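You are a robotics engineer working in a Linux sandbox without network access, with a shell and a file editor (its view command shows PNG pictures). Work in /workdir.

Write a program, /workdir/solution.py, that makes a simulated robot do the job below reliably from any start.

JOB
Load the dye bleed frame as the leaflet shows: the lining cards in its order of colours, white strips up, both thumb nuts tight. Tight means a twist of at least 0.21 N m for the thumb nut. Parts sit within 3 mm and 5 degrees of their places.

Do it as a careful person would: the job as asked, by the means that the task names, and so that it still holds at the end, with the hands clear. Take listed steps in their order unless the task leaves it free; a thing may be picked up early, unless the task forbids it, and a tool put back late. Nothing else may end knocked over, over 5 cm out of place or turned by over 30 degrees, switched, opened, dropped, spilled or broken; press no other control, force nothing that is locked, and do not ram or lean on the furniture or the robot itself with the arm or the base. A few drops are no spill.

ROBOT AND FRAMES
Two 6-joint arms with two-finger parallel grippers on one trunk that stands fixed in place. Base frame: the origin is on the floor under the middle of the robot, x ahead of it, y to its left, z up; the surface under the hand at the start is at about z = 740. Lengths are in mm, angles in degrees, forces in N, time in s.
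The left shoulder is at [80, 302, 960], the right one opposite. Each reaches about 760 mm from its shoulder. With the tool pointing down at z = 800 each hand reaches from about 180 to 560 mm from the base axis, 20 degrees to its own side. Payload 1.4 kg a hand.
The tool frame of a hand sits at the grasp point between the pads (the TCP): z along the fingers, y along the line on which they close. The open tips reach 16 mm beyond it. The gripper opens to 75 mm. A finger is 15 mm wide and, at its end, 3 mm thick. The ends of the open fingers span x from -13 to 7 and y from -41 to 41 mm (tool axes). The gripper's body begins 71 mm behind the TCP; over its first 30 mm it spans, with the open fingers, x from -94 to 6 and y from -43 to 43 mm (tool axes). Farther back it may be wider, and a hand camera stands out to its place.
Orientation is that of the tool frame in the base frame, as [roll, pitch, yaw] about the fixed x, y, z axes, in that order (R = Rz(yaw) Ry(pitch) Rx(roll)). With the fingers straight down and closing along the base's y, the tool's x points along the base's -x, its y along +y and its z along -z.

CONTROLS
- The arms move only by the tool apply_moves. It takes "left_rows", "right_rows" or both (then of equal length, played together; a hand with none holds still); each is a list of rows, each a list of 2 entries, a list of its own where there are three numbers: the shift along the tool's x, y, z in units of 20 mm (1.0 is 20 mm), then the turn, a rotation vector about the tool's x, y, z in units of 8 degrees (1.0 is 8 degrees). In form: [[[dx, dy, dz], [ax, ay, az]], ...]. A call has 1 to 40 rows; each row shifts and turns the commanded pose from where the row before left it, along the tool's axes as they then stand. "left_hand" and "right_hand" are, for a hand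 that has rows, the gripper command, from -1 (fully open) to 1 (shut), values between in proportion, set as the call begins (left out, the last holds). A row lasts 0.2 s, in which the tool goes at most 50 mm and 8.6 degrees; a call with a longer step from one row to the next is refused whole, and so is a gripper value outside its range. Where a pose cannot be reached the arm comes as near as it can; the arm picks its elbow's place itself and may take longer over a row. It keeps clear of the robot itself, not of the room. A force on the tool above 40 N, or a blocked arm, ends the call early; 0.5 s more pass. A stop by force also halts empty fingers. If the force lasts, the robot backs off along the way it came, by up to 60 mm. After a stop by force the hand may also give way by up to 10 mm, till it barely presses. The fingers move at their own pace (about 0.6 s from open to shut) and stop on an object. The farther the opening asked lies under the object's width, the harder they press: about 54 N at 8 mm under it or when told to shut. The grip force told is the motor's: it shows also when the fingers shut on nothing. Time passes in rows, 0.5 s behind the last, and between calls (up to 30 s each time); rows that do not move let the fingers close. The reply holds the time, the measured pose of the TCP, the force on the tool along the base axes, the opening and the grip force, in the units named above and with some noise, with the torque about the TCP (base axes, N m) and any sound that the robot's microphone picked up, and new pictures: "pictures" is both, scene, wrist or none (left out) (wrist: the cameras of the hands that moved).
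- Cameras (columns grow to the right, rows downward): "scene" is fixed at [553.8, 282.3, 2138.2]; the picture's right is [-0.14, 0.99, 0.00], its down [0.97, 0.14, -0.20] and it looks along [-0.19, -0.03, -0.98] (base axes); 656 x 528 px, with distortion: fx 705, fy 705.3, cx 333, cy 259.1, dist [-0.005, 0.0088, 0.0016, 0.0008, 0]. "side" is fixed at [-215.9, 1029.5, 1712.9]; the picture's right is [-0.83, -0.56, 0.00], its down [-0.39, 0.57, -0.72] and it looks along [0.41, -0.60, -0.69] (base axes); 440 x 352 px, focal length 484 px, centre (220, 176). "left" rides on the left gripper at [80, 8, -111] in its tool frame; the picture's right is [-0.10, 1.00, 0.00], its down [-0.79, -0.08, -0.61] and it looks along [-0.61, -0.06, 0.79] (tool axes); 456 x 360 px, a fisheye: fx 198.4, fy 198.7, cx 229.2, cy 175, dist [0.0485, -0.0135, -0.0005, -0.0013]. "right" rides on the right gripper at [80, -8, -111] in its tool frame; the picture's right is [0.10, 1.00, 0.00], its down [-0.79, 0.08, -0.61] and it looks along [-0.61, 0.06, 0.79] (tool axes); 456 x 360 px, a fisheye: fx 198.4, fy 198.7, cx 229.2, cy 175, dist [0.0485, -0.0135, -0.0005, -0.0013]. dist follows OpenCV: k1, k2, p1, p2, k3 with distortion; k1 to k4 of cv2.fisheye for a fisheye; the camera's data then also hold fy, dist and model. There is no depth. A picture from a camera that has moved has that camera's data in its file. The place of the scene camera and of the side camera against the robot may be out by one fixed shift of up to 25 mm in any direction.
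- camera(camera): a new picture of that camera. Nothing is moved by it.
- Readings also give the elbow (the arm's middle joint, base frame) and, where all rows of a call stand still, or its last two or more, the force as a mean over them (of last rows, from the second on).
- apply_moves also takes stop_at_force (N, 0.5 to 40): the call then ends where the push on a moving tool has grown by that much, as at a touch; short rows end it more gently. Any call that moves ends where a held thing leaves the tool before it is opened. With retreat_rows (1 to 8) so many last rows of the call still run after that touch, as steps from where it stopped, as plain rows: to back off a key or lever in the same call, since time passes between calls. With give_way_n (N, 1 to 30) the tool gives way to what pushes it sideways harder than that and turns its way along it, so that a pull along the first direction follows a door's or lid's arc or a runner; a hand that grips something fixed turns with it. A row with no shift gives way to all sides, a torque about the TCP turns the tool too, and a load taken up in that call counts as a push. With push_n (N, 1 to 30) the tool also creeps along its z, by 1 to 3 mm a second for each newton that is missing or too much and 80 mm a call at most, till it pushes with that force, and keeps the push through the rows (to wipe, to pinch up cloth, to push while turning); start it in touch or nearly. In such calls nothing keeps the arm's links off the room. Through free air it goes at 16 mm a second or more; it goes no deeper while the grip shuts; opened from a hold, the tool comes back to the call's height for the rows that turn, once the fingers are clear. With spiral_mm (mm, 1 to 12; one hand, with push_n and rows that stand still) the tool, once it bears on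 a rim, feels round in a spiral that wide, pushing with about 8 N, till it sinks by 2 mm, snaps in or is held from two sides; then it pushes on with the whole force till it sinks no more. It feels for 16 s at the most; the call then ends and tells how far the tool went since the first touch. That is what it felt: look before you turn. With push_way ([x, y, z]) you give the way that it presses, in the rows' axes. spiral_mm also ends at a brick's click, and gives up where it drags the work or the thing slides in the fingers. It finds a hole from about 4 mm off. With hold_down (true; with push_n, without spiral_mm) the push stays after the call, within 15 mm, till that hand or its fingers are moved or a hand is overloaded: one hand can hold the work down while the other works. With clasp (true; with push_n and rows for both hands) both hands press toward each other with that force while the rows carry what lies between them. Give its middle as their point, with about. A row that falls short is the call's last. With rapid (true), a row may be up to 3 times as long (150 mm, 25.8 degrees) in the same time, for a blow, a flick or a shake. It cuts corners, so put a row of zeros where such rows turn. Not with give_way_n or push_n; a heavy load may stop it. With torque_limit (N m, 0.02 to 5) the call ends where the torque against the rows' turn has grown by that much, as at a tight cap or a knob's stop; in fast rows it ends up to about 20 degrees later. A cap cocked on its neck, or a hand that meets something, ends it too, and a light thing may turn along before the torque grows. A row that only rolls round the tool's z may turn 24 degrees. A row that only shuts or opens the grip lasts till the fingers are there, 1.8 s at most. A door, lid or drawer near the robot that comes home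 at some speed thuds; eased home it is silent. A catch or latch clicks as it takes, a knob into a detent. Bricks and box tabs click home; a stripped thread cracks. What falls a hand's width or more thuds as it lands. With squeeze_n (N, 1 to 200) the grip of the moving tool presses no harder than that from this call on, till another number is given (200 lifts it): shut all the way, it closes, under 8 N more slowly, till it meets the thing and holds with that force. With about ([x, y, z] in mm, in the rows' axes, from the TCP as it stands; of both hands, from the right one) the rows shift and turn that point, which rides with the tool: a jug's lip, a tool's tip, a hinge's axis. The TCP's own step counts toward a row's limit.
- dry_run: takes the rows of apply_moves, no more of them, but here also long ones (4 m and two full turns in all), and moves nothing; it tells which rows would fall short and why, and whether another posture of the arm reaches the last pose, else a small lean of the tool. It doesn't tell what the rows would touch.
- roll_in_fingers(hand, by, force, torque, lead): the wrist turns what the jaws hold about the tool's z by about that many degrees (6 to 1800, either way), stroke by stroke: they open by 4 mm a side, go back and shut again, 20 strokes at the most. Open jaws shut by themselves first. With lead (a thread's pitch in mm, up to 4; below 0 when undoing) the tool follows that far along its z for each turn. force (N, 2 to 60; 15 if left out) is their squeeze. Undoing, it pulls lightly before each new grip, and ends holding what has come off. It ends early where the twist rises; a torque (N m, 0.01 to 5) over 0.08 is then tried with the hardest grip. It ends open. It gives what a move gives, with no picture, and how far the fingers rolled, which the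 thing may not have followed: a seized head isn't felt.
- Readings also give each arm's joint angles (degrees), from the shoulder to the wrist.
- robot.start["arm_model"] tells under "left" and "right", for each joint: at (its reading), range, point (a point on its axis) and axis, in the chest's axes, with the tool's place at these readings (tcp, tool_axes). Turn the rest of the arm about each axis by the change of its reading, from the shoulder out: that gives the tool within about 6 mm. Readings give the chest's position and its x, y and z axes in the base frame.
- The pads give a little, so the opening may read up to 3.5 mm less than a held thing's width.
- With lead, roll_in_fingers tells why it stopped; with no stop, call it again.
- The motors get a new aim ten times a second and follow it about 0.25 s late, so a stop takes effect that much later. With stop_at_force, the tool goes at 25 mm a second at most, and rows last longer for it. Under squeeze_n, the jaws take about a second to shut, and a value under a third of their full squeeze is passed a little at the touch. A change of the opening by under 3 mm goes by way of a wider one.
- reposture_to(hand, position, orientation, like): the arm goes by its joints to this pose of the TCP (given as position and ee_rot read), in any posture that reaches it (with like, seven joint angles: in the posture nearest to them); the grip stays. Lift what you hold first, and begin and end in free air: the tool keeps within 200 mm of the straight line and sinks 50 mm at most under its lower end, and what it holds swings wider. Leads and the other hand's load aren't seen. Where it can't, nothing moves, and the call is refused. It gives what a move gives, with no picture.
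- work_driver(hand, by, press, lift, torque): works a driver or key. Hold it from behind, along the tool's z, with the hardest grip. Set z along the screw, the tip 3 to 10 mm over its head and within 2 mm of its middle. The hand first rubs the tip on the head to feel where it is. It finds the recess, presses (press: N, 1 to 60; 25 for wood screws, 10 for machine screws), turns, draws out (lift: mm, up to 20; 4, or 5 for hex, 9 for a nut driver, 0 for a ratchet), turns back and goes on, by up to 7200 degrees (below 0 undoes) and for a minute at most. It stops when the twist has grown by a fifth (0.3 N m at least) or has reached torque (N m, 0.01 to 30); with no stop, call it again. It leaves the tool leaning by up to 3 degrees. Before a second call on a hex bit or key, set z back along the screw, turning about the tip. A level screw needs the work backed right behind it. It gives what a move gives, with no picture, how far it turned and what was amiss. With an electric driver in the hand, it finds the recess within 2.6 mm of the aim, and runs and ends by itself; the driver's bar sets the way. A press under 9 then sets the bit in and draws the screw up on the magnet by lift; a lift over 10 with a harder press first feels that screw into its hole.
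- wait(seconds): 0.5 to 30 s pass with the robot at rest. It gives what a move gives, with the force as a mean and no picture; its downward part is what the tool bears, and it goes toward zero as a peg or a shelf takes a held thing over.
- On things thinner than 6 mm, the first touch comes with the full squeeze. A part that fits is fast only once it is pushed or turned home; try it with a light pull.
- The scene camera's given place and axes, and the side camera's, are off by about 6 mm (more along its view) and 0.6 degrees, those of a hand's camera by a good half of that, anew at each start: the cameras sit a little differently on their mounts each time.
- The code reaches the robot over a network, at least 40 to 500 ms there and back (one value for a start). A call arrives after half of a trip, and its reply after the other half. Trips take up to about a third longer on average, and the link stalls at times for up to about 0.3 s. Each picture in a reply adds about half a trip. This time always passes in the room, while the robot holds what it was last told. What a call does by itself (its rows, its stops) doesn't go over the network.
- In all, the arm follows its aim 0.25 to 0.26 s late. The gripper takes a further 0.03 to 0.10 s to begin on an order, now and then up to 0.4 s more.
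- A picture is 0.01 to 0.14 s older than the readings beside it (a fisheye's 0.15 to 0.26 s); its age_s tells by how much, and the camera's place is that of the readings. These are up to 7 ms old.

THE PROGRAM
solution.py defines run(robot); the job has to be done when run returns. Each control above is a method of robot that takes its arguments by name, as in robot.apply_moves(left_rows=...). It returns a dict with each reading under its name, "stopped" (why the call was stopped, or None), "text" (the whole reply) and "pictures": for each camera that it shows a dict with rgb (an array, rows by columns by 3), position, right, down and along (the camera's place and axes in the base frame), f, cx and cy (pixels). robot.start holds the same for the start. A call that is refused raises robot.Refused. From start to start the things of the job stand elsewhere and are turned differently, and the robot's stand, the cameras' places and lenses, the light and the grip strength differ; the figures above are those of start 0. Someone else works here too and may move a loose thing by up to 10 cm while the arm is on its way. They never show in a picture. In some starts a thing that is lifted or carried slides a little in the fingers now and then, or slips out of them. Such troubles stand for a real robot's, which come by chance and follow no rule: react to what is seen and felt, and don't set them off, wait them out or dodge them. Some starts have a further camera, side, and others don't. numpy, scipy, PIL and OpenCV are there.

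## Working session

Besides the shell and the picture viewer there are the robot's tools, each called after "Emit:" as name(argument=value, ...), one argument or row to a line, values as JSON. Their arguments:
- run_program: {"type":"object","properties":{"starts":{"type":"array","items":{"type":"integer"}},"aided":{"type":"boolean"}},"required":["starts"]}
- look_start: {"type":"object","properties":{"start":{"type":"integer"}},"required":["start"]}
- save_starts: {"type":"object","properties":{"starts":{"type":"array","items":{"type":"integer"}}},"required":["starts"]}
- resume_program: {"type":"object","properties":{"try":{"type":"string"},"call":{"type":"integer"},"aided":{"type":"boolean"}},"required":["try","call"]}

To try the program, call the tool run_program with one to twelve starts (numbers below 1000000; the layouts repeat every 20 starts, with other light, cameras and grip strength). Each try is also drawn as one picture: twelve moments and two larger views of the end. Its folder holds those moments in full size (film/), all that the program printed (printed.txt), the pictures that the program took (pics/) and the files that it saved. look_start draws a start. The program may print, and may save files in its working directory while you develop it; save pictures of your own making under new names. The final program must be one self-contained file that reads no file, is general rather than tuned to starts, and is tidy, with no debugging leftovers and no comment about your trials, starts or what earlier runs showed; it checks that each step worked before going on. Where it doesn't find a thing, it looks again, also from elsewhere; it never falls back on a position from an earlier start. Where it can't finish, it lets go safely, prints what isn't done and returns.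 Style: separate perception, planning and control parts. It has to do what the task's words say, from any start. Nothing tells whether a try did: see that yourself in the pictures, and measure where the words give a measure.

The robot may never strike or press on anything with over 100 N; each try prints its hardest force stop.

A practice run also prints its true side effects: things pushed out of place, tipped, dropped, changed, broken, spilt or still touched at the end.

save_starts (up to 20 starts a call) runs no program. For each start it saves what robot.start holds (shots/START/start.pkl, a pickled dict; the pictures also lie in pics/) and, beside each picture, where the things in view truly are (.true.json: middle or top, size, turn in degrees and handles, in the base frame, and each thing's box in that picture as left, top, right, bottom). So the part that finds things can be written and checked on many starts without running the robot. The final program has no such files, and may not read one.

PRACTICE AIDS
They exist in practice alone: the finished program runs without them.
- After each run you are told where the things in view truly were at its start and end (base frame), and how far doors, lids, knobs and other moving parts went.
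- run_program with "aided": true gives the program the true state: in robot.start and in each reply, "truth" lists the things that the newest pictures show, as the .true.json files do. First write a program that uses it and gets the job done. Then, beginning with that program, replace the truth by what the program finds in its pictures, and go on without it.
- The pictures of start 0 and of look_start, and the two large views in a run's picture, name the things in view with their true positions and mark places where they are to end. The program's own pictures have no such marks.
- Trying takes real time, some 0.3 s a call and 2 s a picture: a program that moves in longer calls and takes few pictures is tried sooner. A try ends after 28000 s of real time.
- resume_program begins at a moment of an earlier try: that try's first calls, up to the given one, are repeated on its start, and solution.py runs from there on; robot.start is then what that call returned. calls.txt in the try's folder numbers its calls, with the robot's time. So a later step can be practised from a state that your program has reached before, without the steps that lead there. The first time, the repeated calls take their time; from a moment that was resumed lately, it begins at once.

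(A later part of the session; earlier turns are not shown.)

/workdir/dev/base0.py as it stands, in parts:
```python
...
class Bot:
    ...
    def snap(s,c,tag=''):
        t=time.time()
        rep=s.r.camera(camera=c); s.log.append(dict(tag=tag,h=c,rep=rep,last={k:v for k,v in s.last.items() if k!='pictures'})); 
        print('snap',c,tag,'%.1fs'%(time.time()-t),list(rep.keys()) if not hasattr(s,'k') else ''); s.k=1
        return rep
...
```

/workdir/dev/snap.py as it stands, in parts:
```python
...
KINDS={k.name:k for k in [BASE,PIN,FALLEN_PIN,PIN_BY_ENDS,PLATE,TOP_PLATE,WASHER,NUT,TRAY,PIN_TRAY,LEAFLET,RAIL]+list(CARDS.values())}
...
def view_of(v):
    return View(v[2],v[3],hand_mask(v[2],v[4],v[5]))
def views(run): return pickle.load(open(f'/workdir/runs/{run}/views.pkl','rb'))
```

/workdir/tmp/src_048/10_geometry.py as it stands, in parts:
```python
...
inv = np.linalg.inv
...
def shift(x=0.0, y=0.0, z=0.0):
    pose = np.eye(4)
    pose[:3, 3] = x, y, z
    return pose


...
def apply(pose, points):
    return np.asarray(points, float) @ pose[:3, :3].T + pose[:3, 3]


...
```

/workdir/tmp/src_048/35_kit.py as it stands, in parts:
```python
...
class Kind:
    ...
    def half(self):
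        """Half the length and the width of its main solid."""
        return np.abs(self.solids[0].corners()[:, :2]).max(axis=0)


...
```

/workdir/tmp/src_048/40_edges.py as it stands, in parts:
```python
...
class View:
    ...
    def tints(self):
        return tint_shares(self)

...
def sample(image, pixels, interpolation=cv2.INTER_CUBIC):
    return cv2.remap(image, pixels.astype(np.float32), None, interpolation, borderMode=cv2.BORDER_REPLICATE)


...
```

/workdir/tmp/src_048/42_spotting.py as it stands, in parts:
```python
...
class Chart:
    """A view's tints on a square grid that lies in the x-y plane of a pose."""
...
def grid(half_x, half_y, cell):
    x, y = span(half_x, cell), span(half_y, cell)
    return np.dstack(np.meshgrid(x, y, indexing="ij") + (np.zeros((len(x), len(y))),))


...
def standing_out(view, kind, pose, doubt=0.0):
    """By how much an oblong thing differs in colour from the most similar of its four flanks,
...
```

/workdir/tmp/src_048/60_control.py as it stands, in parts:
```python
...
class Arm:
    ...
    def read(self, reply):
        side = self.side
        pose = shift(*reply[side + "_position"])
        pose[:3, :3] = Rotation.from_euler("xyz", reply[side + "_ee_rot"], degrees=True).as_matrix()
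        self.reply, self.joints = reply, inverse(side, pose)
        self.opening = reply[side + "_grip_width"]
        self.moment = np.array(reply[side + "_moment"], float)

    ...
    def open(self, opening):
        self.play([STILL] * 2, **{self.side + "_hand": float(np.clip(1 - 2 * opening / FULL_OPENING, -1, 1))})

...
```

Emit:
run_program(
  starts=[8001,8002,8005,8006,8009,8010,8011,8013,8014,8015,8017,8019],
)

```text
start 8001: the program ran to its end; ended at 2091 s after 1327 calls; force stops 0; side effects: none; picture: runs/048_start8001/film.png
truly, at the start (base frame, mm): frame base middle [560.0, 324.0, 783.0], turned 112.0 degrees; red lining card middle [505.0, -123.0, 753.0], turned -98.0 degrees; acrylic plate middle [398.0, 499.0, 755.0], turned -95.0 degrees; green lining card middle [421.0, 0.0, 753.0], turned -98.0 degrees; acrylic plate middle [407.0, 609.0, 755.0], turned -95.0 degrees; yellow lining card middle [520.0, -14.0, 753.0], turned -98.0 degrees; acrylic plate middle [498.0, 491.0, 755.0], turned -95.0 degrees; acrylic plate middle [597.0, 483.0, 755.0], turned -95.0 degrees; purple lining card middle [406.0, -109.0, 753.0], turned -98.0 degrees; guide pin middle [446.0, 327.0, 774.0], turned -102.0 degrees; guide pin middle [437.0, 284.0, 774.0], turned -102.0 degrees; guide pin middle [427.0, 241.0, 774.0], turned -102.0 degrees; acrylic plate middle [507.0, 601.0, 755.0], turned -95.0 degrees; guide pin middle [418.0, 198.0, 774.0], turned -102.0 degrees; brass washer middle [393.0, 302.0, 753.0], turned -102.0 degrees; brass washer middle [380.0, 243.0, 753.0], turned -102.0 degrees
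truly, at the end (base frame, mm): frame base middle [559.0, 324.0, 783.0], turned 111.0 degrees; red lining card middle [559.0, 323.0, 765.0], turned -69.0 degrees; acrylic plate middle [560.0, 324.0, 761.0], turned 111.0 degrees; acrylic plate middle [559.0, 324.0, 770.0], turned 112.0 degrees; acrylic plate middle [559.0, 324.0, 779.0], turned 111.0 degrees; acrylic plate middle [558.0, 324.0, 797.0], turned 111.0 degrees; purple lining card middle [559.0, 325.0, 792.0], turned -69.0 degrees; guide pin middle [602.0, 312.0, 774.0], turned -144.0 degrees; guide pin middle [536.0, 286.0, 774.0], turned -173.0 degrees; guide pin middle [517.0, 337.0, 774.0], turned -128.0 degrees; acrylic plate middle [559.0, 324.0, 788.0], turned 111.0 degrees; guide pin middle [582.0, 362.0, 774.0], turned -99.0 degrees; brass washer middle [575.0, 284.0, 809.0], turned -99.0 degrees; brass washer middle [544.0, 364.0, 809.0], turned -69.0 degrees; pressure plate middle [559.0, 323.0, 803.0], turned -69.0 degrees; thumb nut middle [575.0, 284.0, 818.0], turned 54.0 degrees
Trouble: the top plate is not where it was.
The frame is loaded and both thumb nuts are tight.

start 8002: the program ran to its end; ended at 1709 s after 1008 calls; force stops 0; side effects: none; picture: runs/048_start8002/film.png
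truly, at the start (base frame, mm): frame base middle [480.0, 274.0, 783.0], turned 40.0 degrees; red lining card middle [423.0, -126.0, 753.0], turned -86.0 degrees; acrylic plate middle [330.0, 433.0, 755.0], turned -87.0 degrees; green lining card middle [315.0, -23.0, 753.0], turned -86.0 degrees; acrylic plate middle [324.0, 542.0, 755.0], turned -87.0 degrees; yellow lining card middle [415.0, -16.0, 753.0], turned -86.0 degrees; acrylic plate middle [430.0, 438.0, 755.0], turned -87.0 degrees; acrylic plate middle [530.0, 443.0, 755.0], turned -87.0 degrees; purple lining card middle [323.0, -133.0, 753.0], turned -86.0 degrees; guide pin middle [339.0, 300.0, 774.0], turned -88.0 degrees; guide pin middle [340.0, 256.0, 774.0], turned -88.0 degrees; guide pin middle [342.0, 212.0, 774.0], turned -88.0 degrees; acrylic plate middle [424.0, 547.0, 755.0], turned -87.0 degrees; guide pin middle [344.0, 168.0, 774.0], turned -88.0 degrees; brass washer middle [293.0, 262.0, 753.0], turned -88.0 degrees; brass washer middle [295.0, 202.0, 753.0], turned -88.0 degrees
truly, at the end (base frame, mm): frame base middle [480.0, 275.0, 783.0], turned 39.0 degrees; red lining card middle [480.0, 274.0, 765.0], turned 39.0 degrees; acrylic plate middle [480.0, 274.0, 761.0], turned -140.0 degrees; green lining card middle [478.0, 275.0, 774.0], turned 39.0 degrees; acrylic plate middle [480.0, 275.0, 770.0], turned -141.0 degrees; yellow lining card middle [480.0, 275.0, 783.0], turned 39.0 degrees; acrylic plate middle [480.0, 274.0, 779.0], turned -141.0 degrees; acrylic plate middle [480.0, 274.0, 797.0], turned -140.0 degrees; purple lining card middle [480.0, 274.0, 792.0], turned 39.0 degrees; guide pin middle [479.0, 319.0, 774.0], turned -111.0 degrees; guide pin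 middle [524.0, 265.0, 774.0], turned 114.0 degrees; guide pin middle [437.0, 285.0, 774.0], turned -66.0 degrees; acrylic plate middle [479.0, 274.0, 788.0], turned -140.0 degrees; guide pin middle [482.0, 230.0, 774.0], turned -155.0 degrees; brass washer middle [513.0, 302.0, 809.0], turned 9.0 degrees; brass washer middle [447.0, 247.0, 809.0], turned -21.0 degrees
The frame is loaded and both thumb nuts are tight.

start 8005: the program ran to its end; ended at 1776 s after 1054 calls; force stops 0; side effects: none; picture: runs/048_start8005/film.png
truly, at the start (base frame, mm): frame base middle [473.0, 126.0, 783.0], turned -91.0 degrees; red lining card middle [378.0, -199.0, 753.0], turned -96.0 degrees; acrylic plate middle [305.0, 395.0, 755.0], turned -95.0 degrees; green lining card middle [291.0, -79.0, 753.0], turned -96.0 degrees; acrylic plate middle [315.0, 505.0, 755.0], turned -95.0 degrees; yellow lining card middle [390.0, -90.0, 753.0], turned -96.0 degrees; acrylic plate middle [404.0, 386.0, 755.0], turned -95.0 degrees; acrylic plate middle [504.0, 377.0, 755.0], turned -95.0 degrees; purple lining card middle [278.0, -188.0, 753.0], turned -96.0 degrees; guide pin middle [302.0, 250.0, 774.0], turned -89.0 degrees; guide pin middle [303.0, 206.0, 774.0], turned -89.0 degrees; guide pin middle [304.0, 162.0, 774.0], turned -89.0 degrees; acrylic plate middle [414.0, 496.0, 755.0], turned -95.0 degrees; guide pin middle [305.0, 118.0, 774.0], turned -89.0 degrees; brass washer middle [256.0, 213.0, 753.0], turned -89.0 degrees; brass washer middle [257.0, 153.0, 753.0], turned -89.0 degrees
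truly, at the end (base frame, mm): frame base middle [473.0, 126.0, 783.0], turned -93.0 degrees; red lining card middle [474.0, 126.0, 765.0], turned -93.0 degrees; acrylic plate middle [474.0, 125.0, 761.0], turned 87.0 degrees; green lining card middle [474.0, 125.0, 774.0], turned -92.0 degrees; acrylic plate middle [474.0, 125.0, 770.0], turned 88.0 degrees; yellow lining card middle [474.0, 125.0, 783.0], turned -91.0 degrees; acrylic plate middle [475.0, 125.0, 779.0], turned 88.0 degrees; acrylic plate middle [473.0, 125.0, 788.0], turned 88.0 degrees; purple lining card middle [473.0, 125.0, 792.0], turned -92.0 degrees; guide pin middle [439.0, 155.0, 774.0], turned 72.0 degrees; guide pin middle [510.0, 151.0, 774.0], turned 177.0 degrees; guide pin middle [437.0, 101.0, 774.0], turned -33.0 degrees; acrylic plate middle [473.0, 126.0, 796.0], turned 88.0 degrees; guide pin middle [508.0, 97.0, 774.0], turned 41.0 degrees; brass washer middle [475.0, 169.0, 809.0], turned -18.0 degrees; brass washer middle [471.0, 83.0, 809.0], turned 148.0 degrees
Trouble: the plate is not where it was.
The frame is loaded and both thumb nuts are tight.

start 8006: the program ran to its end; ended at 1317 s after 661 calls; force stops 0; side effects: none; picture: runs/048_start8006/film.png
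truly, at the start (base frame, mm): frame base middle [534.0, 281.0, 783.0], turned -39.0 degrees; red lining card middle [535.0, -137.0, 753.0], turned -90.0 degrees; acrylic plate middle [346.0, 543.0, 755.0], turned -104.0 degrees; green lining card middle [435.0, -27.0, 753.0], turned -90.0 degrees; acrylic plate middle [372.0, 649.0, 755.0], turned -104.0 degrees; yellow lining card middle [535.0, -27.0, 753.0], turned -90.0 degrees; acrylic plate middle [443.0, 518.0, 755.0], turned -104.0 degrees; acrylic plate middle [540.0, 494.0, 755.0], turned -104.0 degrees; purple lining card middle [435.0, -137.0, 753.0], turned -90.0 degrees; guide pin middle [411.0, 285.0, 774.0], turned -92.0 degrees; guide pin middle [409.0, 241.0, 774.0], turned -92.0 degrees; guide pin middle [408.0, 197.0, 774.0], turned -92.0 degrees; acrylic plate middle [469.0, 625.0, 755.0], turned -104.0 degrees; guide pin middle [407.0, 153.0, 774.0], turned -92.0 degrees; brass washer middle [363.0, 251.0, 753.0], turned -92.0 degrees; brass washer middle [361.0, 191.0, 753.0], turned -92.0 degrees
truly, at the end (base frame, mm): frame base middle [534.0, 281.0, 783.0], turned -39.0 degrees; red lining card middle [532.0, 281.0, 765.0], turned 142.0 degrees; acrylic plate middle [533.0, 281.0, 761.0], turned 142.0 degrees; green lining card middle [535.0, 280.0, 774.0], turned -39.0 degrees; acrylic plate middle [534.0, 280.0, 778.0], turned 142.0 degrees; yellow lining card middle [533.0, 281.0, 783.0], turned -38.0 degrees; acrylic plate middle [533.0, 280.0, 770.0], turned 141.0 degrees; acrylic plate middle [533.0, 281.0, 787.0], turned 142.0 degrees; purple lining card middle [534.0, 280.0, 792.0], turned -39.0 degrees; guide pin middle [491.0, 270.0, 774.0], turned 97.0 degrees; guide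 pin middle [534.0, 325.0, 774.0], turned -143.0 degrees; guide pin middle [533.0, 236.0, 774.0], turned 21.0 degrees; acrylic plate middle [469.0, 625.0, 755.0], turned -104.0 degrees; guide pin middle [576.0, 291.0, 774.0], turned -99.0 degrees; brass washer middle [363.0, 251.0, 753.0], turned -92.0 degrees; brass washer middle [361.0, 191.0, 753.0], turned -92.0 degrees
Trouble: the left arm was stopped: stopped in row 18 (left hand): the held thing left the tool; the commanded pose is now the measured one.
Trouble: the plate is not where it was.
Trouble: the plate is not where it was.
Trouble: the plate is not where it was.
Trouble: the plate cannot be gripped.
Trouble: the plate cannot be gripped.
Trouble: the plate cannot be gripped.
Trouble: the plate cannot be gripped.
Trouble: the plate cannot be gripped.

start 8009: the program ran to its end; ended at 2090 s after 1344 calls; force stops 0; side effects: none; picture: runs/048_start8009/film.png
truly, at the start (base frame, mm): frame base middle [596.0, 193.0, 783.0], turned 89.0 degrees; red lining card middle [493.0, -117.0, 753.0], turned -88.0 degrees; acrylic plate middle [441.0, 424.0, 755.0], turned -72.0 degrees; green lining card middle [388.0, -11.0, 753.0], turned -88.0 degrees; acrylic plate middle [408.0, 528.0, 755.0], turned -72.0 degrees; yellow lining card middle [488.0, -7.0, 753.0], turned -88.0 degrees; acrylic plate middle [536.0, 454.0, 755.0], turned -72.0 degrees; acrylic plate middle [632.0, 484.0, 755.0], turned -72.0 degrees; purple lining card middle [393.0, -121.0, 753.0], turned -88.0 degrees; guide pin middle [479.0, 299.0, 774.0], turned -87.0 degrees; guide pin middle [481.0, 256.0, 774.0], turned -87.0 degrees; guide pin middle [484.0, 212.0, 774.0], turned -87.0 degrees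; acrylic plate middle [503.0, 559.0, 755.0], turned -72.0 degrees; guide pin middle [486.0, 168.0, 774.0], turned -87.0 degrees; brass washer middle [434.0, 261.0, 753.0], turned -87.0 degrees; brass washer middle [437.0, 201.0, 753.0], turned -87.0 degrees
truly, at the end (base frame, mm): frame base middle [596.0, 193.0, 783.0], turned 89.0 degrees; red lining card middle [597.0, 193.0, 765.0], turned -91.0 degrees; acrylic plate middle [597.0, 193.0, 761.0], turned -91.0 degrees; green lining card middle [597.0, 193.0, 774.0], turned -91.0 degrees; acrylic plate middle [596.0, 194.0, 770.0], turned 89.0 degrees; yellow lining card middle [595.0, 194.0, 783.0], turned -91.0 degrees; acrylic plate middle [594.0, 193.0, 779.0], turned 89.0 degrees; acrylic plate middle [595.0, 192.0, 797.0], turned -91.0 degrees; purple lining card middle [596.0, 194.0, 792.0], turned -91.0 degrees; guide pin middle [561.0, 220.0, 774.0], turned 10.0 degrees; guide pin middle [632.0, 219.0, 774.0], turned -15.0 degrees; guide pin middle [560.0, 166.0, 774.0], turned -12.0 degrees; acrylic plate middle [597.0, 193.0, 788.0], turned 89.0 degrees; guide pin middle [631.0, 166.0, 774.0], turned -122.0 degrees; brass washer middle [597.0, 236.0, 809.0], turned -90.0 degrees; brass washer middle [595.0, 150.0, 809.0], turned -91.0 degrees
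The frame is loaded and both thumb nuts are tight.

start 8010: the program ran to its end; ended at 1219 s after 665 calls; force stops 0; side effects: none; picture: runs/048_start8010/film.png
truly, at the start (base frame, mm): frame base middle [476.0, 226.0, 783.0], turned -42.0 degrees; red lining card middle [444.0, -92.0, 753.0], turned -88.0 degrees; acrylic plate middle [319.0, 523.0, 755.0], turned -94.0 degrees; green lining card middle [340.0, 14.0, 753.0], turned -88.0 degrees; acrylic plate middle [327.0, 633.0, 755.0], turned -94.0 degrees; yellow lining card middle [440.0, 18.0, 753.0], turned -88.0 degrees; acrylic plate middle [418.0, 516.0, 755.0], turned -94.0 degrees; acrylic plate middle [518.0, 509.0, 755.0], turned -94.0 degrees; purple lining card middle [344.0, -95.0, 753.0], turned -88.0 degrees; guide pin middle [316.0, 276.0, 774.0], turned -90.0 degrees; guide pin middle [316.0, 232.0, 774.0], turned -90.0 degrees; guide pin middle [316.0, 188.0, 774.0], turned -90.0 degrees; acrylic plate middle [426.0, 625.0, 755.0], turned -94.0 degrees; guide pin middle [316.0, 144.0, 774.0], turned -90.0 degrees; brass washer middle [269.0, 239.0, 753.0], turned -90.0 degrees; brass washer middle [269.0, 179.0, 753.0], turned -90.0 degrees
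truly, at the end (base frame, mm): frame base middle [476.0, 226.0, 783.0], turned -42.0 degrees; red lining card middle [475.0, 226.0, 765.0], turned -42.0 degrees; acrylic plate middle [476.0, 226.0, 761.0], turned 138.0 degrees; green lining card middle [476.0, 226.0, 774.0], turned -42.0 degrees; acrylic plate middle [475.0, 226.0, 778.0], turned 138.0 degrees; yellow lining card middle [476.0, 227.0, 783.0], turned -42.0 degrees; acrylic plate middle [476.0, 226.0, 770.0], turned 138.0 degrees; acrylic plate middle [476.0, 226.0, 787.0], turned 138.0 degrees; purple lining card middle [476.0, 226.0, 792.0], turned -42.0 degrees; guide pin middle [432.0, 218.0, 774.0], turned 93.0 degrees; guide pin middle [480.0, 270.0, 774.0], turned -132.0 degrees; guide pin middle [472.0, 182.0, 774.0], turned -57.0 degrees; acrylic plate middle [426.0, 625.0, 755.0], turned -94.0 degrees; guide pin middle [520.0, 234.0, 774.0], turned 93.0 degrees; brass washer middle [269.0, 239.0, 753.0], turned -90.0 degrees; brass washer middle [269.0, 179.0, 753.0], turned -90.0 degrees
Trouble: the plate is not where it was.
Trouble: the plate is not where it was.
Trouble: the plate is not where it was.
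Trouble: the plate is not where it was.
Trouble: no plate is to be seen.
Trouble: no plate is to be seen.
Trouble: no plate is to be seen.
Trouble: no plate is to be seen.
Trouble: no plate is to be seen.

start 8011: the program ran to its end; ended at 1803 s after 842 calls; force stops 0; side effects: none; picture: runs/048_start8011/film.png
truly, at the start (base frame, mm): frame base middle [499.0, 271.0, 783.0], turned -57.0 degrees; red lining card middle [415.0, -101.0, 753.0], turned -74.0 degrees; acrylic plate middle [322.0, 468.0, 755.0], turned -95.0 degrees; green lining card middle [289.0, -22.0, 753.0], turned -74.0 degrees; acrylic plate middle [333.0, 578.0, 755.0], turned -95.0 degrees; yellow lining card middle [385.0, 5.0, 753.0], turned -74.0 degrees; acrylic plate middle [422.0, 459.0, 755.0], turned -95.0 degrees; acrylic plate middle [522.0, 449.0, 755.0], turned -95.0 degrees; purple lining card middle [319.0, -128.0, 753.0], turned -74.0 degrees; guide pin middle [342.0, 316.0, 774.0], turned -90.0 degrees; guide pin middle [342.0, 272.0, 774.0], turned -90.0 degrees; guide pin middle [342.0, 228.0, 774.0], turned -90.0 degrees; acrylic plate middle [433.0, 568.0, 755.0], turned -95.0 degrees; guide pin middle [342.0, 184.0, 774.0], turned -90.0 degrees; brass washer middle [295.0, 280.0, 753.0], turned -90.0 degrees; brass washer middle [295.0, 220.0, 753.0], turned -90.0 degrees
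truly, at the end (base frame, mm): frame base middle [499.0, 271.0, 783.0], turned -57.0 degrees; red lining card middle [499.0, 271.0, 765.0], turned -57.0 degrees; acrylic plate middle [498.0, 271.0, 761.0], turned 123.0 degrees; green lining card middle [498.0, 271.0, 774.0], turned -57.0 degrees; acrylic plate middle [498.0, 272.0, 770.0], turned 123.0 degrees; yellow lining card middle [499.0, 272.0, 783.0], turned -57.0 degrees; acrylic plate middle [499.0, 271.0, 778.0], turned 123.0 degrees; acrylic plate middle [499.0, 271.0, 787.0], turned 123.0 degrees; purple lining card middle [498.0, 272.0, 792.0], turned -57.0 degrees; guide pin middle [455.0, 275.0, 774.0], turned 20.0 degrees; guide pin middle [513.0, 313.0, 774.0], turned -147.0 degrees; guide pin middle [484.0, 230.0, 774.0], turned 2.0 degrees; acrylic plate middle [433.0, 568.0, 755.0], turned -95.0 degrees; guide pin middle [543.0, 268.0, 774.0], turned 48.0 degrees; brass washer middle [295.0, 280.0, 753.0], turned -90.0 degrees; brass washer middle [295.0, 220.0, 753.0], turned -90.0 degrees
Trouble: the left arm was stopped: stopped in row 1 (left hand): the held thing left the tool; the commanded pose is now the measured one.
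Trouble: the plate is not where it was.
Trouble: the plate is not where it was.
Trouble: the plate is not where it was.
Trouble: the plate is not where it was.
Trouble: no plate is to be seen.
Trouble: no plate is to be seen.
Trouble: no plate is to be seen.
Trouble: no plate is to be seen.

start 8013: the program ran to its end; ended at 1577 s after 1001 calls; force stops 0; side effects: none; picture: runs/048_start8013/film.png
truly, at the start (base frame, mm): frame base middle [523.0, 276.0, 783.0], turned -158.0 degrees; red lining card middle [459.0, -145.0, 753.0], turned -80.0 degrees; acrylic plate middle [354.0, 429.0, 755.0], turned -86.0 degrees; green lining card middle [341.0, -53.0, 753.0], turned -80.0 degrees; acrylic plate middle [347.0, 539.0, 755.0], turned -86.0 degrees; yellow lining card middle [440.0, -37.0, 753.0], turned -80.0 degrees; acrylic plate middle [453.0, 436.0, 755.0], turned -86.0 degrees; acrylic plate middle [553.0, 442.0, 755.0], turned -86.0 degrees; purple lining card middle [360.0, -162.0, 753.0], turned -80.0 degrees; guide pin middle [386.0, 238.0, 774.0], turned -94.0 degrees; guide pin middle [383.0, 194.0, 774.0], turned -94.0 degrees; guide pin middle [380.0, 150.0, 774.0], turned -94.0 degrees; acrylic plate middle [446.0, 545.0, 755.0], turned -86.0 degrees; guide pin middle [377.0, 107.0, 774.0], turned -94.0 degrees; brass washer middle [337.0, 205.0, 753.0], turned -94.0 degrees; brass washer middle [333.0, 146.0, 753.0], turned -94.0 degrees
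truly, at the end (base frame, mm): frame base middle [523.0, 276.0, 783.0], turned -158.0 degrees; red lining card middle [522.0, 276.0, 765.0], turned 22.0 degrees; acrylic plate middle [524.0, 276.0, 761.0], turned -158.0 degrees; green lining card middle [523.0, 276.0, 774.0], turned 22.0 degrees; acrylic plate middle [523.0, 276.0, 770.0], turned -158.0 degrees; yellow lining card middle [523.0, 277.0, 783.0], turned 22.0 degrees; acrylic plate middle [522.0, 276.0, 779.0], turned -158.0 degrees; acrylic plate middle [523.0, 276.0, 797.0], turned -158.0 degrees; purple lining card middle [522.0, 276.0, 792.0], turned 22.0 degrees; guide pin middle [535.0, 319.0, 774.0], turned -53.0 degrees; guide pin middle [561.0, 253.0, 774.0], turned 97.0 degrees; guide pin middle [485.0, 299.0, 774.0], turned -68.0 degrees; acrylic plate middle [522.0, 276.0, 788.0], turned -158.0 degrees; guide pin middle [511.0, 234.0, 774.0], turned -23.0 degrees; brass washer middle [563.0, 292.0, 809.0], turned -99.0 degrees; brass washer middle [483.0, 260.0, 809.0], turned -98.0 degrees
The frame is loaded and both thumb nuts are tight.

start 8014: the program ran to its end; ended at 1347 s after 630 calls; force stops 0; side effects: none; picture: runs/048_start8014/film.png
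truly, at the start (base frame, mm): frame base middle [452.0, 313.0, 783.0], turned 100.0 degrees; red lining card middle [417.0, -81.0, 753.0], turned -89.0 degrees; acrylic plate middle [289.0, 525.0, 755.0], turned -99.0 degrees; green lining card middle [314.0, 27.0, 753.0], turned -89.0 degrees; acrylic plate middle [306.0, 634.0, 755.0], turned -99.0 degrees; yellow lining card middle [414.0, 29.0, 753.0], turned -89.0 degrees; acrylic plate middle [388.0, 510.0, 755.0], turned -99.0 degrees; acrylic plate middle [487.0, 494.0, 755.0], turned -99.0 degrees; purple lining card middle [317.0, -83.0, 753.0], turned -89.0 degrees; guide pin middle [341.0, 315.0, 774.0], turned -89.0 degrees; guide pin middle [342.0, 271.0, 774.0], turned -89.0 degrees; guide pin middle [343.0, 227.0, 774.0], turned -89.0 degrees; acrylic plate middle [405.0, 618.0, 755.0], turned -99.0 degrees; guide pin middle [344.0, 183.0, 774.0], turned -89.0 degrees; brass washer middle [295.0, 278.0, 753.0], turned -89.0 degrees; brass washer middle [296.0, 218.0, 753.0], turned -89.0 degrees
truly, at the end (base frame, mm): frame base middle [452.0, 313.0, 783.0], turned 100.0 degrees; red lining card middle [451.0, 313.0, 765.0], turned -80.0 degrees; acrylic plate middle [451.0, 313.0, 761.0], turned 101.0 degrees; green lining card middle [451.0, 313.0, 774.0], turned -79.0 degrees; acrylic plate middle [452.0, 313.0, 778.0], turned 101.0 degrees; yellow lining card middle [450.0, 313.0, 783.0], turned -79.0 degrees; acrylic plate middle [451.0, 314.0, 770.0], turned 101.0 degrees; acrylic plate middle [452.0, 313.0, 787.0], turned 100.0 degrees; purple lining card middle [453.0, 312.0, 792.0], turned -79.0 degrees; guide pin middle [412.0, 334.0, 774.0], turned 145.0 degrees; guide pin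 middle [481.0, 346.0, 774.0], turned 175.0 degrees; guide pin middle [422.0, 281.0, 774.0], turned -20.0 degrees; acrylic plate middle [405.0, 618.0, 755.0], turned -99.0 degrees; guide pin middle [491.0, 293.0, 774.0], turned -95.0 degrees; brass washer middle [295.0, 278.0, 753.0], turned -89.0 degrees; brass washer middle [296.0, 218.0, 753.0], turned -89.0 degrees
Trouble: the plate is not where it was.
Trouble: the plate is not where it was.
Trouble: the plate is not where it was.
Trouble: the plate is not where it was.
Trouble: no plate is to be seen.
Trouble: the plate is not where it was.
Trouble: the plate is not where it was.
Trouble: the plate is not where it was.
Trouble: the plate is not where it was.

start 8015: the program ran to its end; ended at 1552 s after 945 calls; force stops 0; side effects: none; picture: runs/048_start8015/film.png
truly, at the start (base frame, mm): frame base middle [468.0, 295.0, 783.0], turned 166.0 degrees; red lining card middle [420.0, -75.0, 753.0], turned -86.0 degrees; acrylic plate middle [341.0, 485.0, 755.0], turned -85.0 degrees; green lining card middle [313.0, 28.0, 753.0], turned -86.0 degrees; acrylic plate middle [331.0, 594.0, 755.0], turned -85.0 degrees; yellow lining card middle [413.0, 35.0, 753.0], turned -86.0 degrees; acrylic plate middle [440.0, 493.0, 755.0], turned -85.0 degrees; acrylic plate middle [540.0, 502.0, 755.0], turned -85.0 degrees; purple lining card middle [321.0, -82.0, 753.0], turned -86.0 degrees; guide pin middle [318.0, 316.0, 774.0], turned -87.0 degrees; guide pin middle [320.0, 272.0, 774.0], turned -87.0 degrees; guide pin middle [322.0, 228.0, 774.0], turned -87.0 degrees; acrylic plate middle [431.0, 603.0, 755.0], turned -85.0 degrees; guide pin middle [324.0, 184.0, 774.0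], turned -87.0 degrees; brass washer middle [273.0, 278.0, 753.0], turned -87.0 degrees; brass washer middle [275.0, 218.0, 753.0], turned -87.0 degrees
truly, at the end (base frame, mm): frame base middle [469.0, 295.0, 783.0], turned 165.0 degrees; red lining card middle [467.0, 295.0, 765.0], turned -14.0 degrees; acrylic plate middle [468.0, 295.0, 761.0], turned 166.0 degrees; green lining card middle [468.0, 295.0, 774.0], turned -14.0 degrees; acrylic plate middle [468.0, 295.0, 770.0], turned 166.0 degrees; yellow lining card middle [468.0, 295.0, 783.0], turned -14.0 degrees; acrylic plate middle [468.0, 295.0, 779.0], turned 166.0 degrees; acrylic plate middle [468.0, 295.0, 797.0], turned 166.0 degrees; purple lining card middle [468.0, 296.0, 792.0], turned -14.0 degrees; guide pin middle [433.0, 268.0, 774.0], turned 120.0 degrees; guide pin middle [451.0, 336.0, 774.0], turned -119.0 degrees; guide pin middle [486.0, 254.0, 774.0], turned 106.0 degrees; acrylic plate middle [468.0, 294.0, 788.0], turned 166.0 degrees; guide pin middle [503.0, 322.0, 774.0], turned 30.0 degrees; brass washer middle [427.0, 306.0, 809.0], turned -165.0 degrees; brass washer middle [510.0, 284.0, 809.0], turned 166.0 degrees
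The frame is loaded and both thumb nuts are tight.

start 8017: the program ran to its end; ended at 1512 s after 696 calls; force stops 0; side effects: none; picture: runs/048_start8017/film.png
truly, at the start (base frame, mm): frame base middle [537.0, 244.0, 783.0], turned -33.0 degrees; red lining card middle [474.0, -82.0, 753.0], turned -81.0 degrees; acrylic plate middle [360.0, 532.0, 755.0], turned -98.0 degrees; green lining card middle [358.0, 11.0, 753.0], turned -81.0 degrees; acrylic plate middle [375.0, 641.0, 755.0], turned -98.0 degrees; yellow lining card middle [457.0, 26.0, 753.0], turned -81.0 degrees; acrylic plate middle [459.0, 519.0, 755.0], turned -98.0 degrees; acrylic plate middle [558.0, 506.0, 755.0], turned -98.0 degrees; purple lining card middle [375.0, -98.0, 753.0], turned -81.0 degrees; guide pin middle [393.0, 300.0, 774.0], turned -87.0 degrees; guide pin middle [395.0, 256.0, 774.0], turned -87.0 degrees; guide pin middle [398.0, 212.0, 774.0], turned -87.0 degrees; acrylic plate middle [474.0, 628.0, 755.0], turned -98.0 degrees; guide pin middle [400.0, 168.0, 774.0], turned -87.0 degrees; brass washer middle [348.0, 261.0, 753.0], turned -87.0 degrees; brass washer middle [351.0, 201.0, 753.0], turned -87.0 degrees
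truly, at the end (base frame, mm): frame base middle [537.0, 244.0, 783.0], turned -33.0 degrees; red lining card middle [537.0, 245.0, 765.0], turned -32.0 degrees; acrylic plate middle [536.0, 245.0, 761.0], turned 148.0 degrees; green lining card middle [538.0, 245.0, 774.0], turned -32.0 degrees; acrylic plate middle [536.0, 244.0, 778.0], turned 148.0 degrees; yellow lining card middle [537.0, 244.0, 783.0], turned -32.0 degrees; acrylic plate middle [536.0, 245.0, 770.0], turned 148.0 degrees; acrylic plate middle [536.0, 244.0, 787.0], turned 148.0 degrees; purple lining card middle [538.0, 245.0, 792.0], turned -32.0 degrees; guide pin middle [495.0, 229.0, 774.0], turned 102.0 degrees; guide pin middle [533.0, 289.0, 774.0], turned -122.0 degrees; guide pin middle [541.0, 201.0, 774.0], turned 28.0 degrees; acrylic plate middle [474.0, 628.0, 755.0], turned -98.0 degrees; guide pin middle [579.0, 259.0, 774.0], turned -80.0 degrees; brass washer middle [348.0, 261.0, 753.0], turned -87.0 degrees; brass washer middle [351.0, 201.0, 753.0], turned -87.0 degrees
Trouble: the plate is not where it was.
Trouble: the plate is not where it was.
Trouble: the plate is not where it was.
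Trouble: the plate is not where it was.
Trouble: no plate is to be seen.
Trouble: no plate is to be seen.
Trouble: no plate is to be seen.
Trouble: no plate is to be seen.
Trouble: no plate is to be seen.

start 8019: the program ran to its end; ended at 2271 s after 1298 calls; force stops 0; side effects: none; picture: runs/048_start8019/film.png
truly, at the start (base frame, mm): frame base middle [565.0, 279.0, 783.0], turned 153.0 degrees; red lining card middle [529.0, -165.0, 753.0], turned -86.0 degrees; acrylic plate middle [408.0, 429.0, 755.0], turned -91.0 degrees; green lining card middle [422.0, -62.0, 753.0], turned -86.0 degrees; acrylic plate middle [409.0, 539.0, 755.0], turned -91.0 degrees; yellow lining card middle [522.0, -55.0, 753.0], turned -86.0 degrees; acrylic plate middle [508.0, 428.0, 755.0], turned -91.0 degrees; acrylic plate middle [608.0, 427.0, 755.0], turned -91.0 degrees; purple lining card middle [429.0, -172.0, 753.0], turned -86.0 degrees; guide pin middle [404.0, 302.0, 774.0], turned -90.0 degrees; guide pin middle [405.0, 258.0, 774.0], turned -90.0 degrees; guide pin middle [405.0, 214.0, 774.0], turned -90.0 degrees; acrylic plate middle [509.0, 538.0, 755.0], turned -91.0 degrees; guide pin middle [405.0, 170.0, 774.0], turned -90.0 degrees; brass washer middle [358.0, 265.0, 753.0], turned -90.0 degrees; brass washer middle [358.0, 205.0, 753.0], turned -90.0 degrees
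truly, at the end (base frame, mm): frame base middle [564.0, 279.0, 783.0], turned 153.0 degrees; red lining card middle [564.0, 280.0, 765.0], turned -27.0 degrees; acrylic plate middle [564.0, 279.0, 761.0], turned 153.0 degrees; green lining card middle [563.0, 280.0, 774.0], turned -27.0 degrees; acrylic plate middle [564.0, 280.0, 770.0], turned 153.0 degrees; yellow lining card middle [562.0, 279.0, 783.0], turned -28.0 degrees; acrylic plate middle [564.0, 280.0, 779.0], turned 153.0 degrees; acrylic plate middle [564.0, 281.0, 797.0], turned 153.0 degrees; purple lining card middle [563.0, 280.0, 792.0], turned -27.0 degrees; guide pin middle [524.0, 260.0, 774.0], turned 93.0 degrees; guide pin middle [556.0, 323.0, 774.0], turned -57.0 degrees; guide pin middle [572.0, 236.0, 774.0], turned 32.0 degrees; acrylic plate middle [564.0, 280.0, 788.0], turned 153.0 degrees; guide pin middle [604.0, 299.0, 774.0], turned -88.0 degrees; brass washer middle [525.0, 299.0, 809.0], turned -87.0 degrees; brass washer middle [602.0, 260.0, 809.0], turned -87.0 degrees
The frame is loaded and both thumb nuts are tight.
```

```bash
cd /workdir; for s in 8010 8017; do echo "== $s"; grep -n "survey" runs/048_start$s/out.txt | head -2 | cut -c1-420; awk '/FILL 12/{f=1} f' runs/048_start$s/out.txt | grep -v "held \|level base\|follow\|seated\|FILLED" | cut -c1-200 | head -24; done
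```

```text
== 8010
1:  11.3 #4 survey [('tray', 452, -45, 0), ('tray', 437, 568, 0), ('pin t', 302, 204, 0), ('base', 486, 219, 0), ('washe', 277, 233, 12), ('washe', 278, 173, 12), ('red c', 453, -101, 12), ('green', 348, 6, 12), ('yello', 449, 9, 12), ('purpl', 351, -105, 12), ('top p', 552, -41, 12), ('plate', 428, 512, 12), ('plate', 528, 505, 12), ('plate', 327, 520, 12), ('plate', 436, 624, 12), ('plate', 335, 631, 12), ('thumb',
19:  62.1 #22 survey [('tray', 438, -39, 0), ('tray', 416, 575, 0), ('pin t', 287, 208, 0), ('base', 471, 225, 0), ('washe', 262, 238, 12), ('washe', 263, 178, 12), ('red c', 439, -94, 12), ('green', 333, 11, 12), ('yello', 435, 15, 12), ('purpl', 337, -99, 12), ('top p', 538, -34, 12), ('plate', 412, 518, 12), ('plate', 310, 525, 12), ('plate', 513, 511, 12), ('plate', 419, 629, 12), ('plate', 318, 636, 12), ('thumb
 655.7 #442 === FILL 12 plate
 660.3 #444     level plate [ 0.74 -1.48  1.06  0.05 -0.35 -0.25] sup 0.80 ev 73 z 13.1 v242
 660.3 #444 pick left plate [421.54 629.37 752.  ]
 664.8 #447     level plate [-1.35 -1.47  1.9   0.14 -0.23 -0.29] sup 0.99 ev 73 z 13.9 v243
 664.8 #447 !!! TROUBLE the plate is not where it was
 670.1 #449 survey [('tray', 442, -38, 0), ('tray', 418, 573, 0), ('pin t', 287, 208, 0), ('base', 471, 225, 0), ('washe', 261, 238, 12), ('washe', 263, 178, 12), ('top p', 538, -34, 12), ('plate', 41
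 670.1 #450 === FILL 12 plate
 677.5 #452     level plate [-1.52 -3.1   1.14 -0.05 -0.13 -0.59] sup 0.79 ev 75 z 13.1 v245
 677.5 #452 pick left plate [422.62 628.13 752.  ]
 680.8 #454     level plate [-0.72 -0.19  2.18  0.23 -0.13  0.28] sup 0.98 ev 70 z 14.2 v246
 680.8 #454 !!! TROUBLE the plate is not where it was
 686.1 #456 survey [('tray', 441, -38, 0), ('tray', 420, 573, 0), ('pin t', 287, 208, 0), ('base', 471, 225, 0), ('washe', 261, 238, 12), ('washe', 263, 178, 12), ('top p', 538, -34, 12), ('plate', 41
 686.1 #457 === FILL 12 plate
 693.2 #459     level plate [-1.57 -3.55  0.56 -0.12 -0.14 -0.5 ] sup 0.80 ev 74 z 12.6 v248
 693.2 #459 pick left plate [423.06 628.05 752.  ]
 696.8 #461     level plate [-0.54  0.1   2.25  0.39 -0.08  0.11] sup 0.99 ev 71 z 14.2 v249
 696.8 #461 !!! TROUBLE the plate is not where it was
 702.2 #463 survey [('tray', 440, -38, 0), ('tray', 417, 574, 0), ('pin t', 287, 208, 0), ('base', 471, 225, 0), ('washe', 261, 238, 12), ('washe', 263, 178, 12), ('top p', 538, -34, 12), ('thumb', 31
 702.2 #464 === FILL 12 plate
 721.0 #471 RETRIEVE
 721.0 #471   suspects []
 724.8 #473   seek plate [] v257
 728.9 #475   seek plate [] v258
 734.1 #477   seek plate [] v259
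== 8017
1:  12.9 #4 survey [('tray', 484, -24, 0), ('tray', 485, 582, 0), ('pin t', 391, 237, 0), ('base', 555, 250, 0), ('washe', 365, 265, 12), ('washe', 368, 205, 12), ('red c', 490, -80, 12), ('green', 373, 13, 12), ('yello', 473, 29, 12), ('purpl', 390, -95, 12), ('top p', 582, -9, 12), ('plate', 476, 531, 12), ('plate', 375, 544, 12), ('plate', 576, 517, 12), ('plate', 389, 657, 12), ('plate', 491, 643, 12), ('thumb', 
19:  70.8 #22 survey [('tray', 465, -29, 0), ('tray', 463, 577, 0), ('pin t', 371, 231, 0), ('base', 535, 246, 0), ('washe', 345, 259, 12), ('washe', 348, 200, 12), ('red c', 472, -85, 12), ('green', 355, 8, 12), ('yello', 455, 24, 12), ('purpl', 373, -101, 12), ('top p', 563, -13, 12), ('plate', 455, 526, 12), ('plate', 555, 513, 12), ('plate', 353, 539, 12), ('plate', 367, 652, 12), ('plate', 469, 638, 12), ('thumb
 856.5 #473 === FILL 12 plate
 861.7 #475     level plate [-0.25  1.08  2.01  0.35 -0.4   0.08] sup 0.78 ev 68 z 14.0 v250
 861.7 #475 pick left plate [469.41 634.15 752.  ]
 867.4 #478     level plate [-1.54 -1.5   2.7   0.29 -0.19 -0.05] sup 0.96 ev 71 z 14.7 v251
 867.4 #478 !!! TROUBLE the plate is not where it was
 873.9 #480 survey [('tray', 463, -29, 0), ('tray', 464, 581, 0), ('pin t', 371, 231, 0), ('base', 534, 245, 0), ('washe', 345, 259, 12), ('washe', 348, 200, 12), ('top p', 563, -13, 12), ('plate', 46
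 873.9 #481 === FILL 12 plate
 882.3 #483     level plate [-5.81 -1.57  1.84  0.18 -0.44 -0.15] sup 0.81 ev 66 z 13.8 v253
 882.3 #483 pick left plate [470.6  632.78 752.  ]
 886.5 #485     level plate [-0.71 -0.16  2.67  0.21 -0.01  0.05] sup 0.96 ev 70 z 14.7 v254
 886.5 #485 !!! TROUBLE the plate is not where it was
 893.0 #487 survey [('tray', 463, -29, 0), ('tray', 464, 581, 0), ('pin t', 371, 231, 0), ('base', 534, 245, 0), ('washe', 345, 259, 12), ('washe', 348, 200, 12), ('top p', 563, -13, 12), ('plate', 46
 893.0 #488 === FILL 12 plate
 901.5 #490     level plate [-5.4  -1.61  1.57  0.09 -0.26 -0.22] sup 0.77 ev 64 z 13.6 v256
 901.5 #490 pick left plate [470.67 633.16 752.  ]
 905.7 #492     level plate [-0.95  0.22  2.87  0.08 -0.05 -0.02] sup 0.99 ev 72 z 14.9 v257
 905.7 #492 !!! TROUBLE the plate is not where it was
 912.4 #494 survey [('tray', 463, -29, 0), ('tray', 464, 581, 0), ('pin t', 371, 231, 0), ('base', 534, 245, 0), ('washe', 345, 259, 12), ('washe', 348, 200, 12), ('top p', 563, -13, 12), ('thumb', 36
 912.4 #495 === FILL 12 plate
 934.8 #502 RETRIEVE
 934.8 #502   suspects []
 939.3 #504   seek plate [] v265
 944.0 #506   seek plate [] v266
 950.2 #508   seek plate [] v267
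```

```bash
cd /workdir; diff tmp/src_038/47_world.py src/47_world.py | grep -n "stand" ; diff tmp/src_038/42_spotting.py src/42_spotting.py; grep -n "def standing_out" -A26 src/42_spotting.py; python3 dev/v.py 048_start8010 None 0.7 3 242 243 246
```

```text
25:>                 _, pose = max((standing_out(view, kind, one, 30) for one in turned), key=lambda match: match[0])
36:> def stands_out(view, kind, pose):
38:>     return kind is not PLATE or standing_out(view, kind, pose)[0] > 0.115
42:< def stands_out(view, kind, pose):
112a113,129
> def standing_out(view, kind, pose, doubt=0.0):
>     """By how much an oblong thing differs in colour from the most similar of its four flanks,
>     where that is most within `doubt` mm of a pose: (contrast, pose)."""
>     chart = Chart(view, pose @ shift(z=kind.face), kind.half + 12 + doubt, 2)
>     seen = chart.seen[..., None].astype(np.float32)
>     colour = np.dstack([sample(view.tints["colour"], chart.pixels) * np.float32([1, 1, 0.6]) * seen, seen])
>     local = grid(*kind.half + 12, 2)[..., :2]
>     areas = [(np.abs(local) < kind.half - 3).all(axis=2)]
>     areas += [sign * local[..., axis] > kind.half[axis] + 3 for axis in (0, 1) for sign in (1, -1)]
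>     sums = np.array([mean_by(colour, area.astype(np.float32)) for area in areas])
>     means, counts = sums[..., :3] / sums[..., 3:].clip(1), sums[..., 3]
>     contrast = np.where(counts[1:] > 10, norm(means[1:] - means[0], axis=-1), 1.0).min(axis=0) * (counts[0] > 20)
>     offsets = apply(inv(pose), chart.points)[..., :2]
>     near = (np.abs(offsets) < doubt + 1).all(axis=2)
>     return contrast[near].max(), pose @ shift(*offsets[near][contrast[near].argmax()])
> 
> 
113:def standing_out(view, kind, pose, doubt=0.0):
114-    """By how much an oblong thing differs in colour from the most similar of its four flanks,
115-    where that is most within `doubt` mm of a pose: (contrast, pose)."""
116-    chart = Chart(view, pose @ shift(z=kind.face), kind.half + 12 + doubt, 2)
117-    seen = chart.seen[..., None].astype(np.float32)
118-    colour = np.dstack([sample(view.tints["colour"], chart.pixels) * np.float32([1, 1, 0.6]) * seen, seen])
119-    local = grid(*kind.half + 12, 2)[..., :2]
120-    areas = [(np.abs(local) < kind.half - 3).all(axis=2)]
121-    areas += [sign * local[..., axis] > kind.half[axis] + 3 for axis in (0, 1) for sign in (1, -1)]
122-    sums = np.array([mean_by(colour, area.astype(np.float32)) for area in areas])
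123-    means, counts = sums[..., :3] / sums[..., 3:].clip(1), sums[..., 3]
124-    contrast = np.where(counts[1:] > 10, norm(means[1:] - means[0], axis=-1), 1.0).min(axis=0) * (counts[0] > 20)
125-    offsets = apply(inv(pose), chart.points)[..., :2]
126-    near = (np.abs(offsets) < doubt + 1).all(axis=2)
127-    return contrast[near].max(), pose @ shift(*offsets[near][contrast[near].argmax()])
128-
129-
130-def mean_by(image, weights):
131-    return cv2.filter2D(image, -1, weights, borderType=cv2.BORDER_CONSTANT)
132-
133-
```

View /workdir/tmp/a.png

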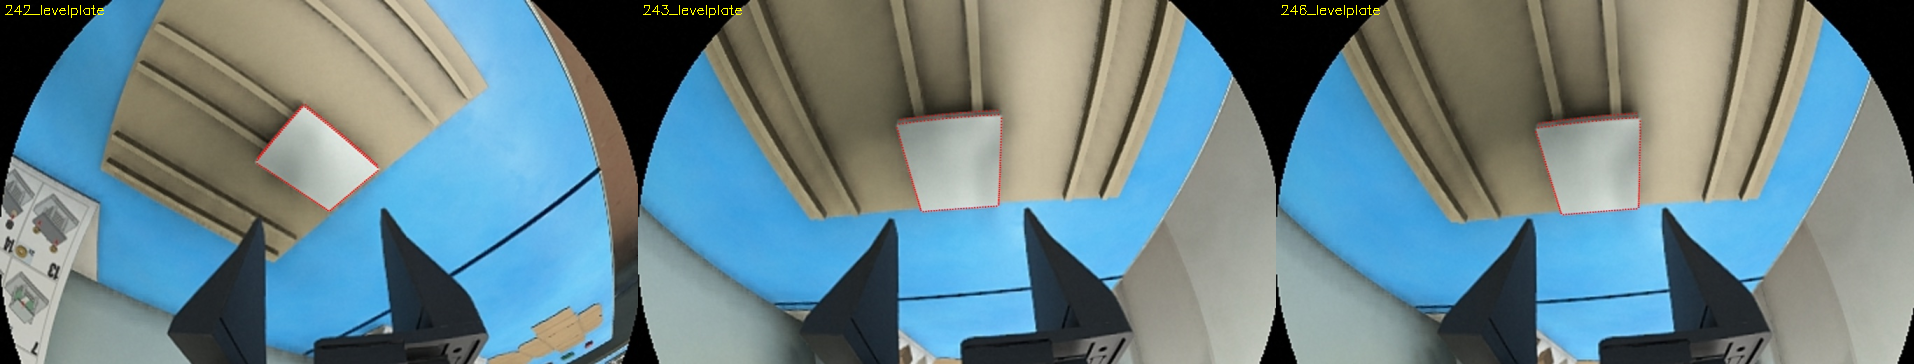

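```bash
cd /workdir; grep -n "def stands_out" -A16 tmp/src_038/47_world.py; grep -n "class Chart" -A22 src/42_spotting.py; cat > dev/so1.py <<'EOF'
exec(open('/workdir/dev/snap.py').read())
V,F=views('048_start8010')
for n,tag,vi,name,pose,res,others in F:
    if n in (242,243,246):
        v=view_of(V[vi]);k=KINDS[name];o=[(KINDS[a].solids,p) for a,p in others if a in KINDS]
        print(n,[a for a,p in others],standing_out(v,k,res)[0])
        chart = Chart(v, res @ shift(z=k.face), k.half + 12, 2);print(chart.seen.shape,chart.seen.mean(),grid(*k.half + 12, 2).shape)
        seen = chart.seen[..., None].astype(np.float32)
        colour = np.dstack([sample(v.tints["colour"], chart.pixels) * np.float32([1, 1, 0.6]) * seen, seen])
        local = grid(*k.half + 12, 2)[..., :2]
        areas = [(np.abs(local) < k.half - 3).all(axis=2)]
        areas += [sign * local[..., axis] > k.half[axis] + 3 for axis in (0, 1) for sign in (1, -1)]
        print([ (colour[a].sum(0)/colour[a][:,3].sum()).round(2) for a in areas])
        offsets = apply(inv(res), chart.points)[..., :2];print(np.abs(offsets).max(axis=2).min())
EOF
python3 dev/so1.py
```

```text
372:def stands_out(view, kind, pose):
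373-    """A plate may be as pale as a tray, but unlike a tray's corner it differs from what is on each side."""
374-    if kind is not PLATE:
375-        return True
376-    half = kind.half
377-    chart = Chart(view, pose @ shift(z=kind.face), half + 12, 2)
378-    local, colour = apply(inv(pose), chart.points)[..., :2], sample(view.tints["colour"], chart.pixels)
379-    inside = chart.seen & (np.abs(local) < half - 4).all(axis=2)
380-    if inside.sum() < 20:
381-        return False
382-    contrast = norm((colour - np.median(colour[inside], axis=0)) * [1, 1, 0.6], axis=2)
383-    sides = [chart.seen & (sign * local[..., axis] > half[axis] + 4) for axis in (0, 1) for sign in (1, -1)]
384-    return all(np.median(contrast[side]) > 0.115 for side in sides if side.sum() > 10)
385-
386-
387-def floor_under(points, shapes, below):
388-    """The height of the highest of the shapes under each point, of those that stay below some height."""
45:class Chart:
46-    """A view's tints on a square grid that lies in the x-y plane of a pose."""
47-
48-    def __init__(self, view, pose, half_size, cell):
49-        self.view, self.cell = view, cell
50-        self.points = apply(pose, grid(*half_size, cell))
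51-        self.pixels = view.project(self.points)
52-        self.seen = view.shows(self.pixels)
53-
54-    def share(self, tint):
55-        return sample(self.view.tints[tint], self.pixels, cv2.INTER_LINEAR) * self.seen
56-
57-    def bench_outline(self):
58-        """The corners of the convex hull of what shows of the bench."""
59-        bare = cv2.morphologyEx((self.share("bench") > 0.5).astype(np.uint8), cv2.MORPH_OPEN, np.ones((7, 7)))
60-        return cv2.convexHull(self.points[bare > 0, :2].astype(np.float32))[:, 0]
61-
62-
63-def grid(half_x, half_y, cell):
64-    x, y = span(half_x, cell), span(half_y, cell)
65-    return np.dstack(np.meshgrid(x, y, indexing="ij") + (np.zeros((len(x), len(y))),))
66-
67-
242 ['shanks'] 0.1935765
(49, 41) 1.0 (49, 41, 3)
[array([-0.05, -0.01,  0.1 ,  1.  ], dtype=float32), array([-0.63,  0.26, -0.06,  1.  ], dtype=float32), array([ 0.07, -0.19, -0.33,  1.  ], dtype=float32), array([ 0.01, -0.13, -0.04,  1.  ], dtype=float32), array([-0.  , -0.16, -0.21,  1.  ], dtype=float32)]
5.684341886080802e-14
243 ['shanks'] 0.084866986
(49, 41) 1.0 (49, 41, 3)
[array([-0.05, -0.02,  0.11,  1.  ], dtype=float32), array([-0.62,  0.25,  0.03,  1.  ], dtype=float32), array([ 0.05, -0.2 , -0.42,  1.  ], dtype=float32), array([-0.03, -0.09,  0.06,  1.  ], dtype=float32), array([-0.06, -0.13, -0.14,  1.  ], dtype=float32)]
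1.1368683772161603e-13
246 ['shanks'] 0.07993934
(49, 41) 1.0 (49, 41, 3)
[array([-0.05, -0.02,  0.11,  1.  ], dtype=float32), array([-0.62,  0.25,  0.04,  1.  ], dtype=float32), array([ 0.05, -0.2 , -0.42,  1.  ], dtype=float32), array([-0.03, -0.08,  0.07,  1.  ], dtype=float32), array([-0.06, -0.13, -0.14,  1.  ], dtype=float32)]
1.1368683772161603e-13
```

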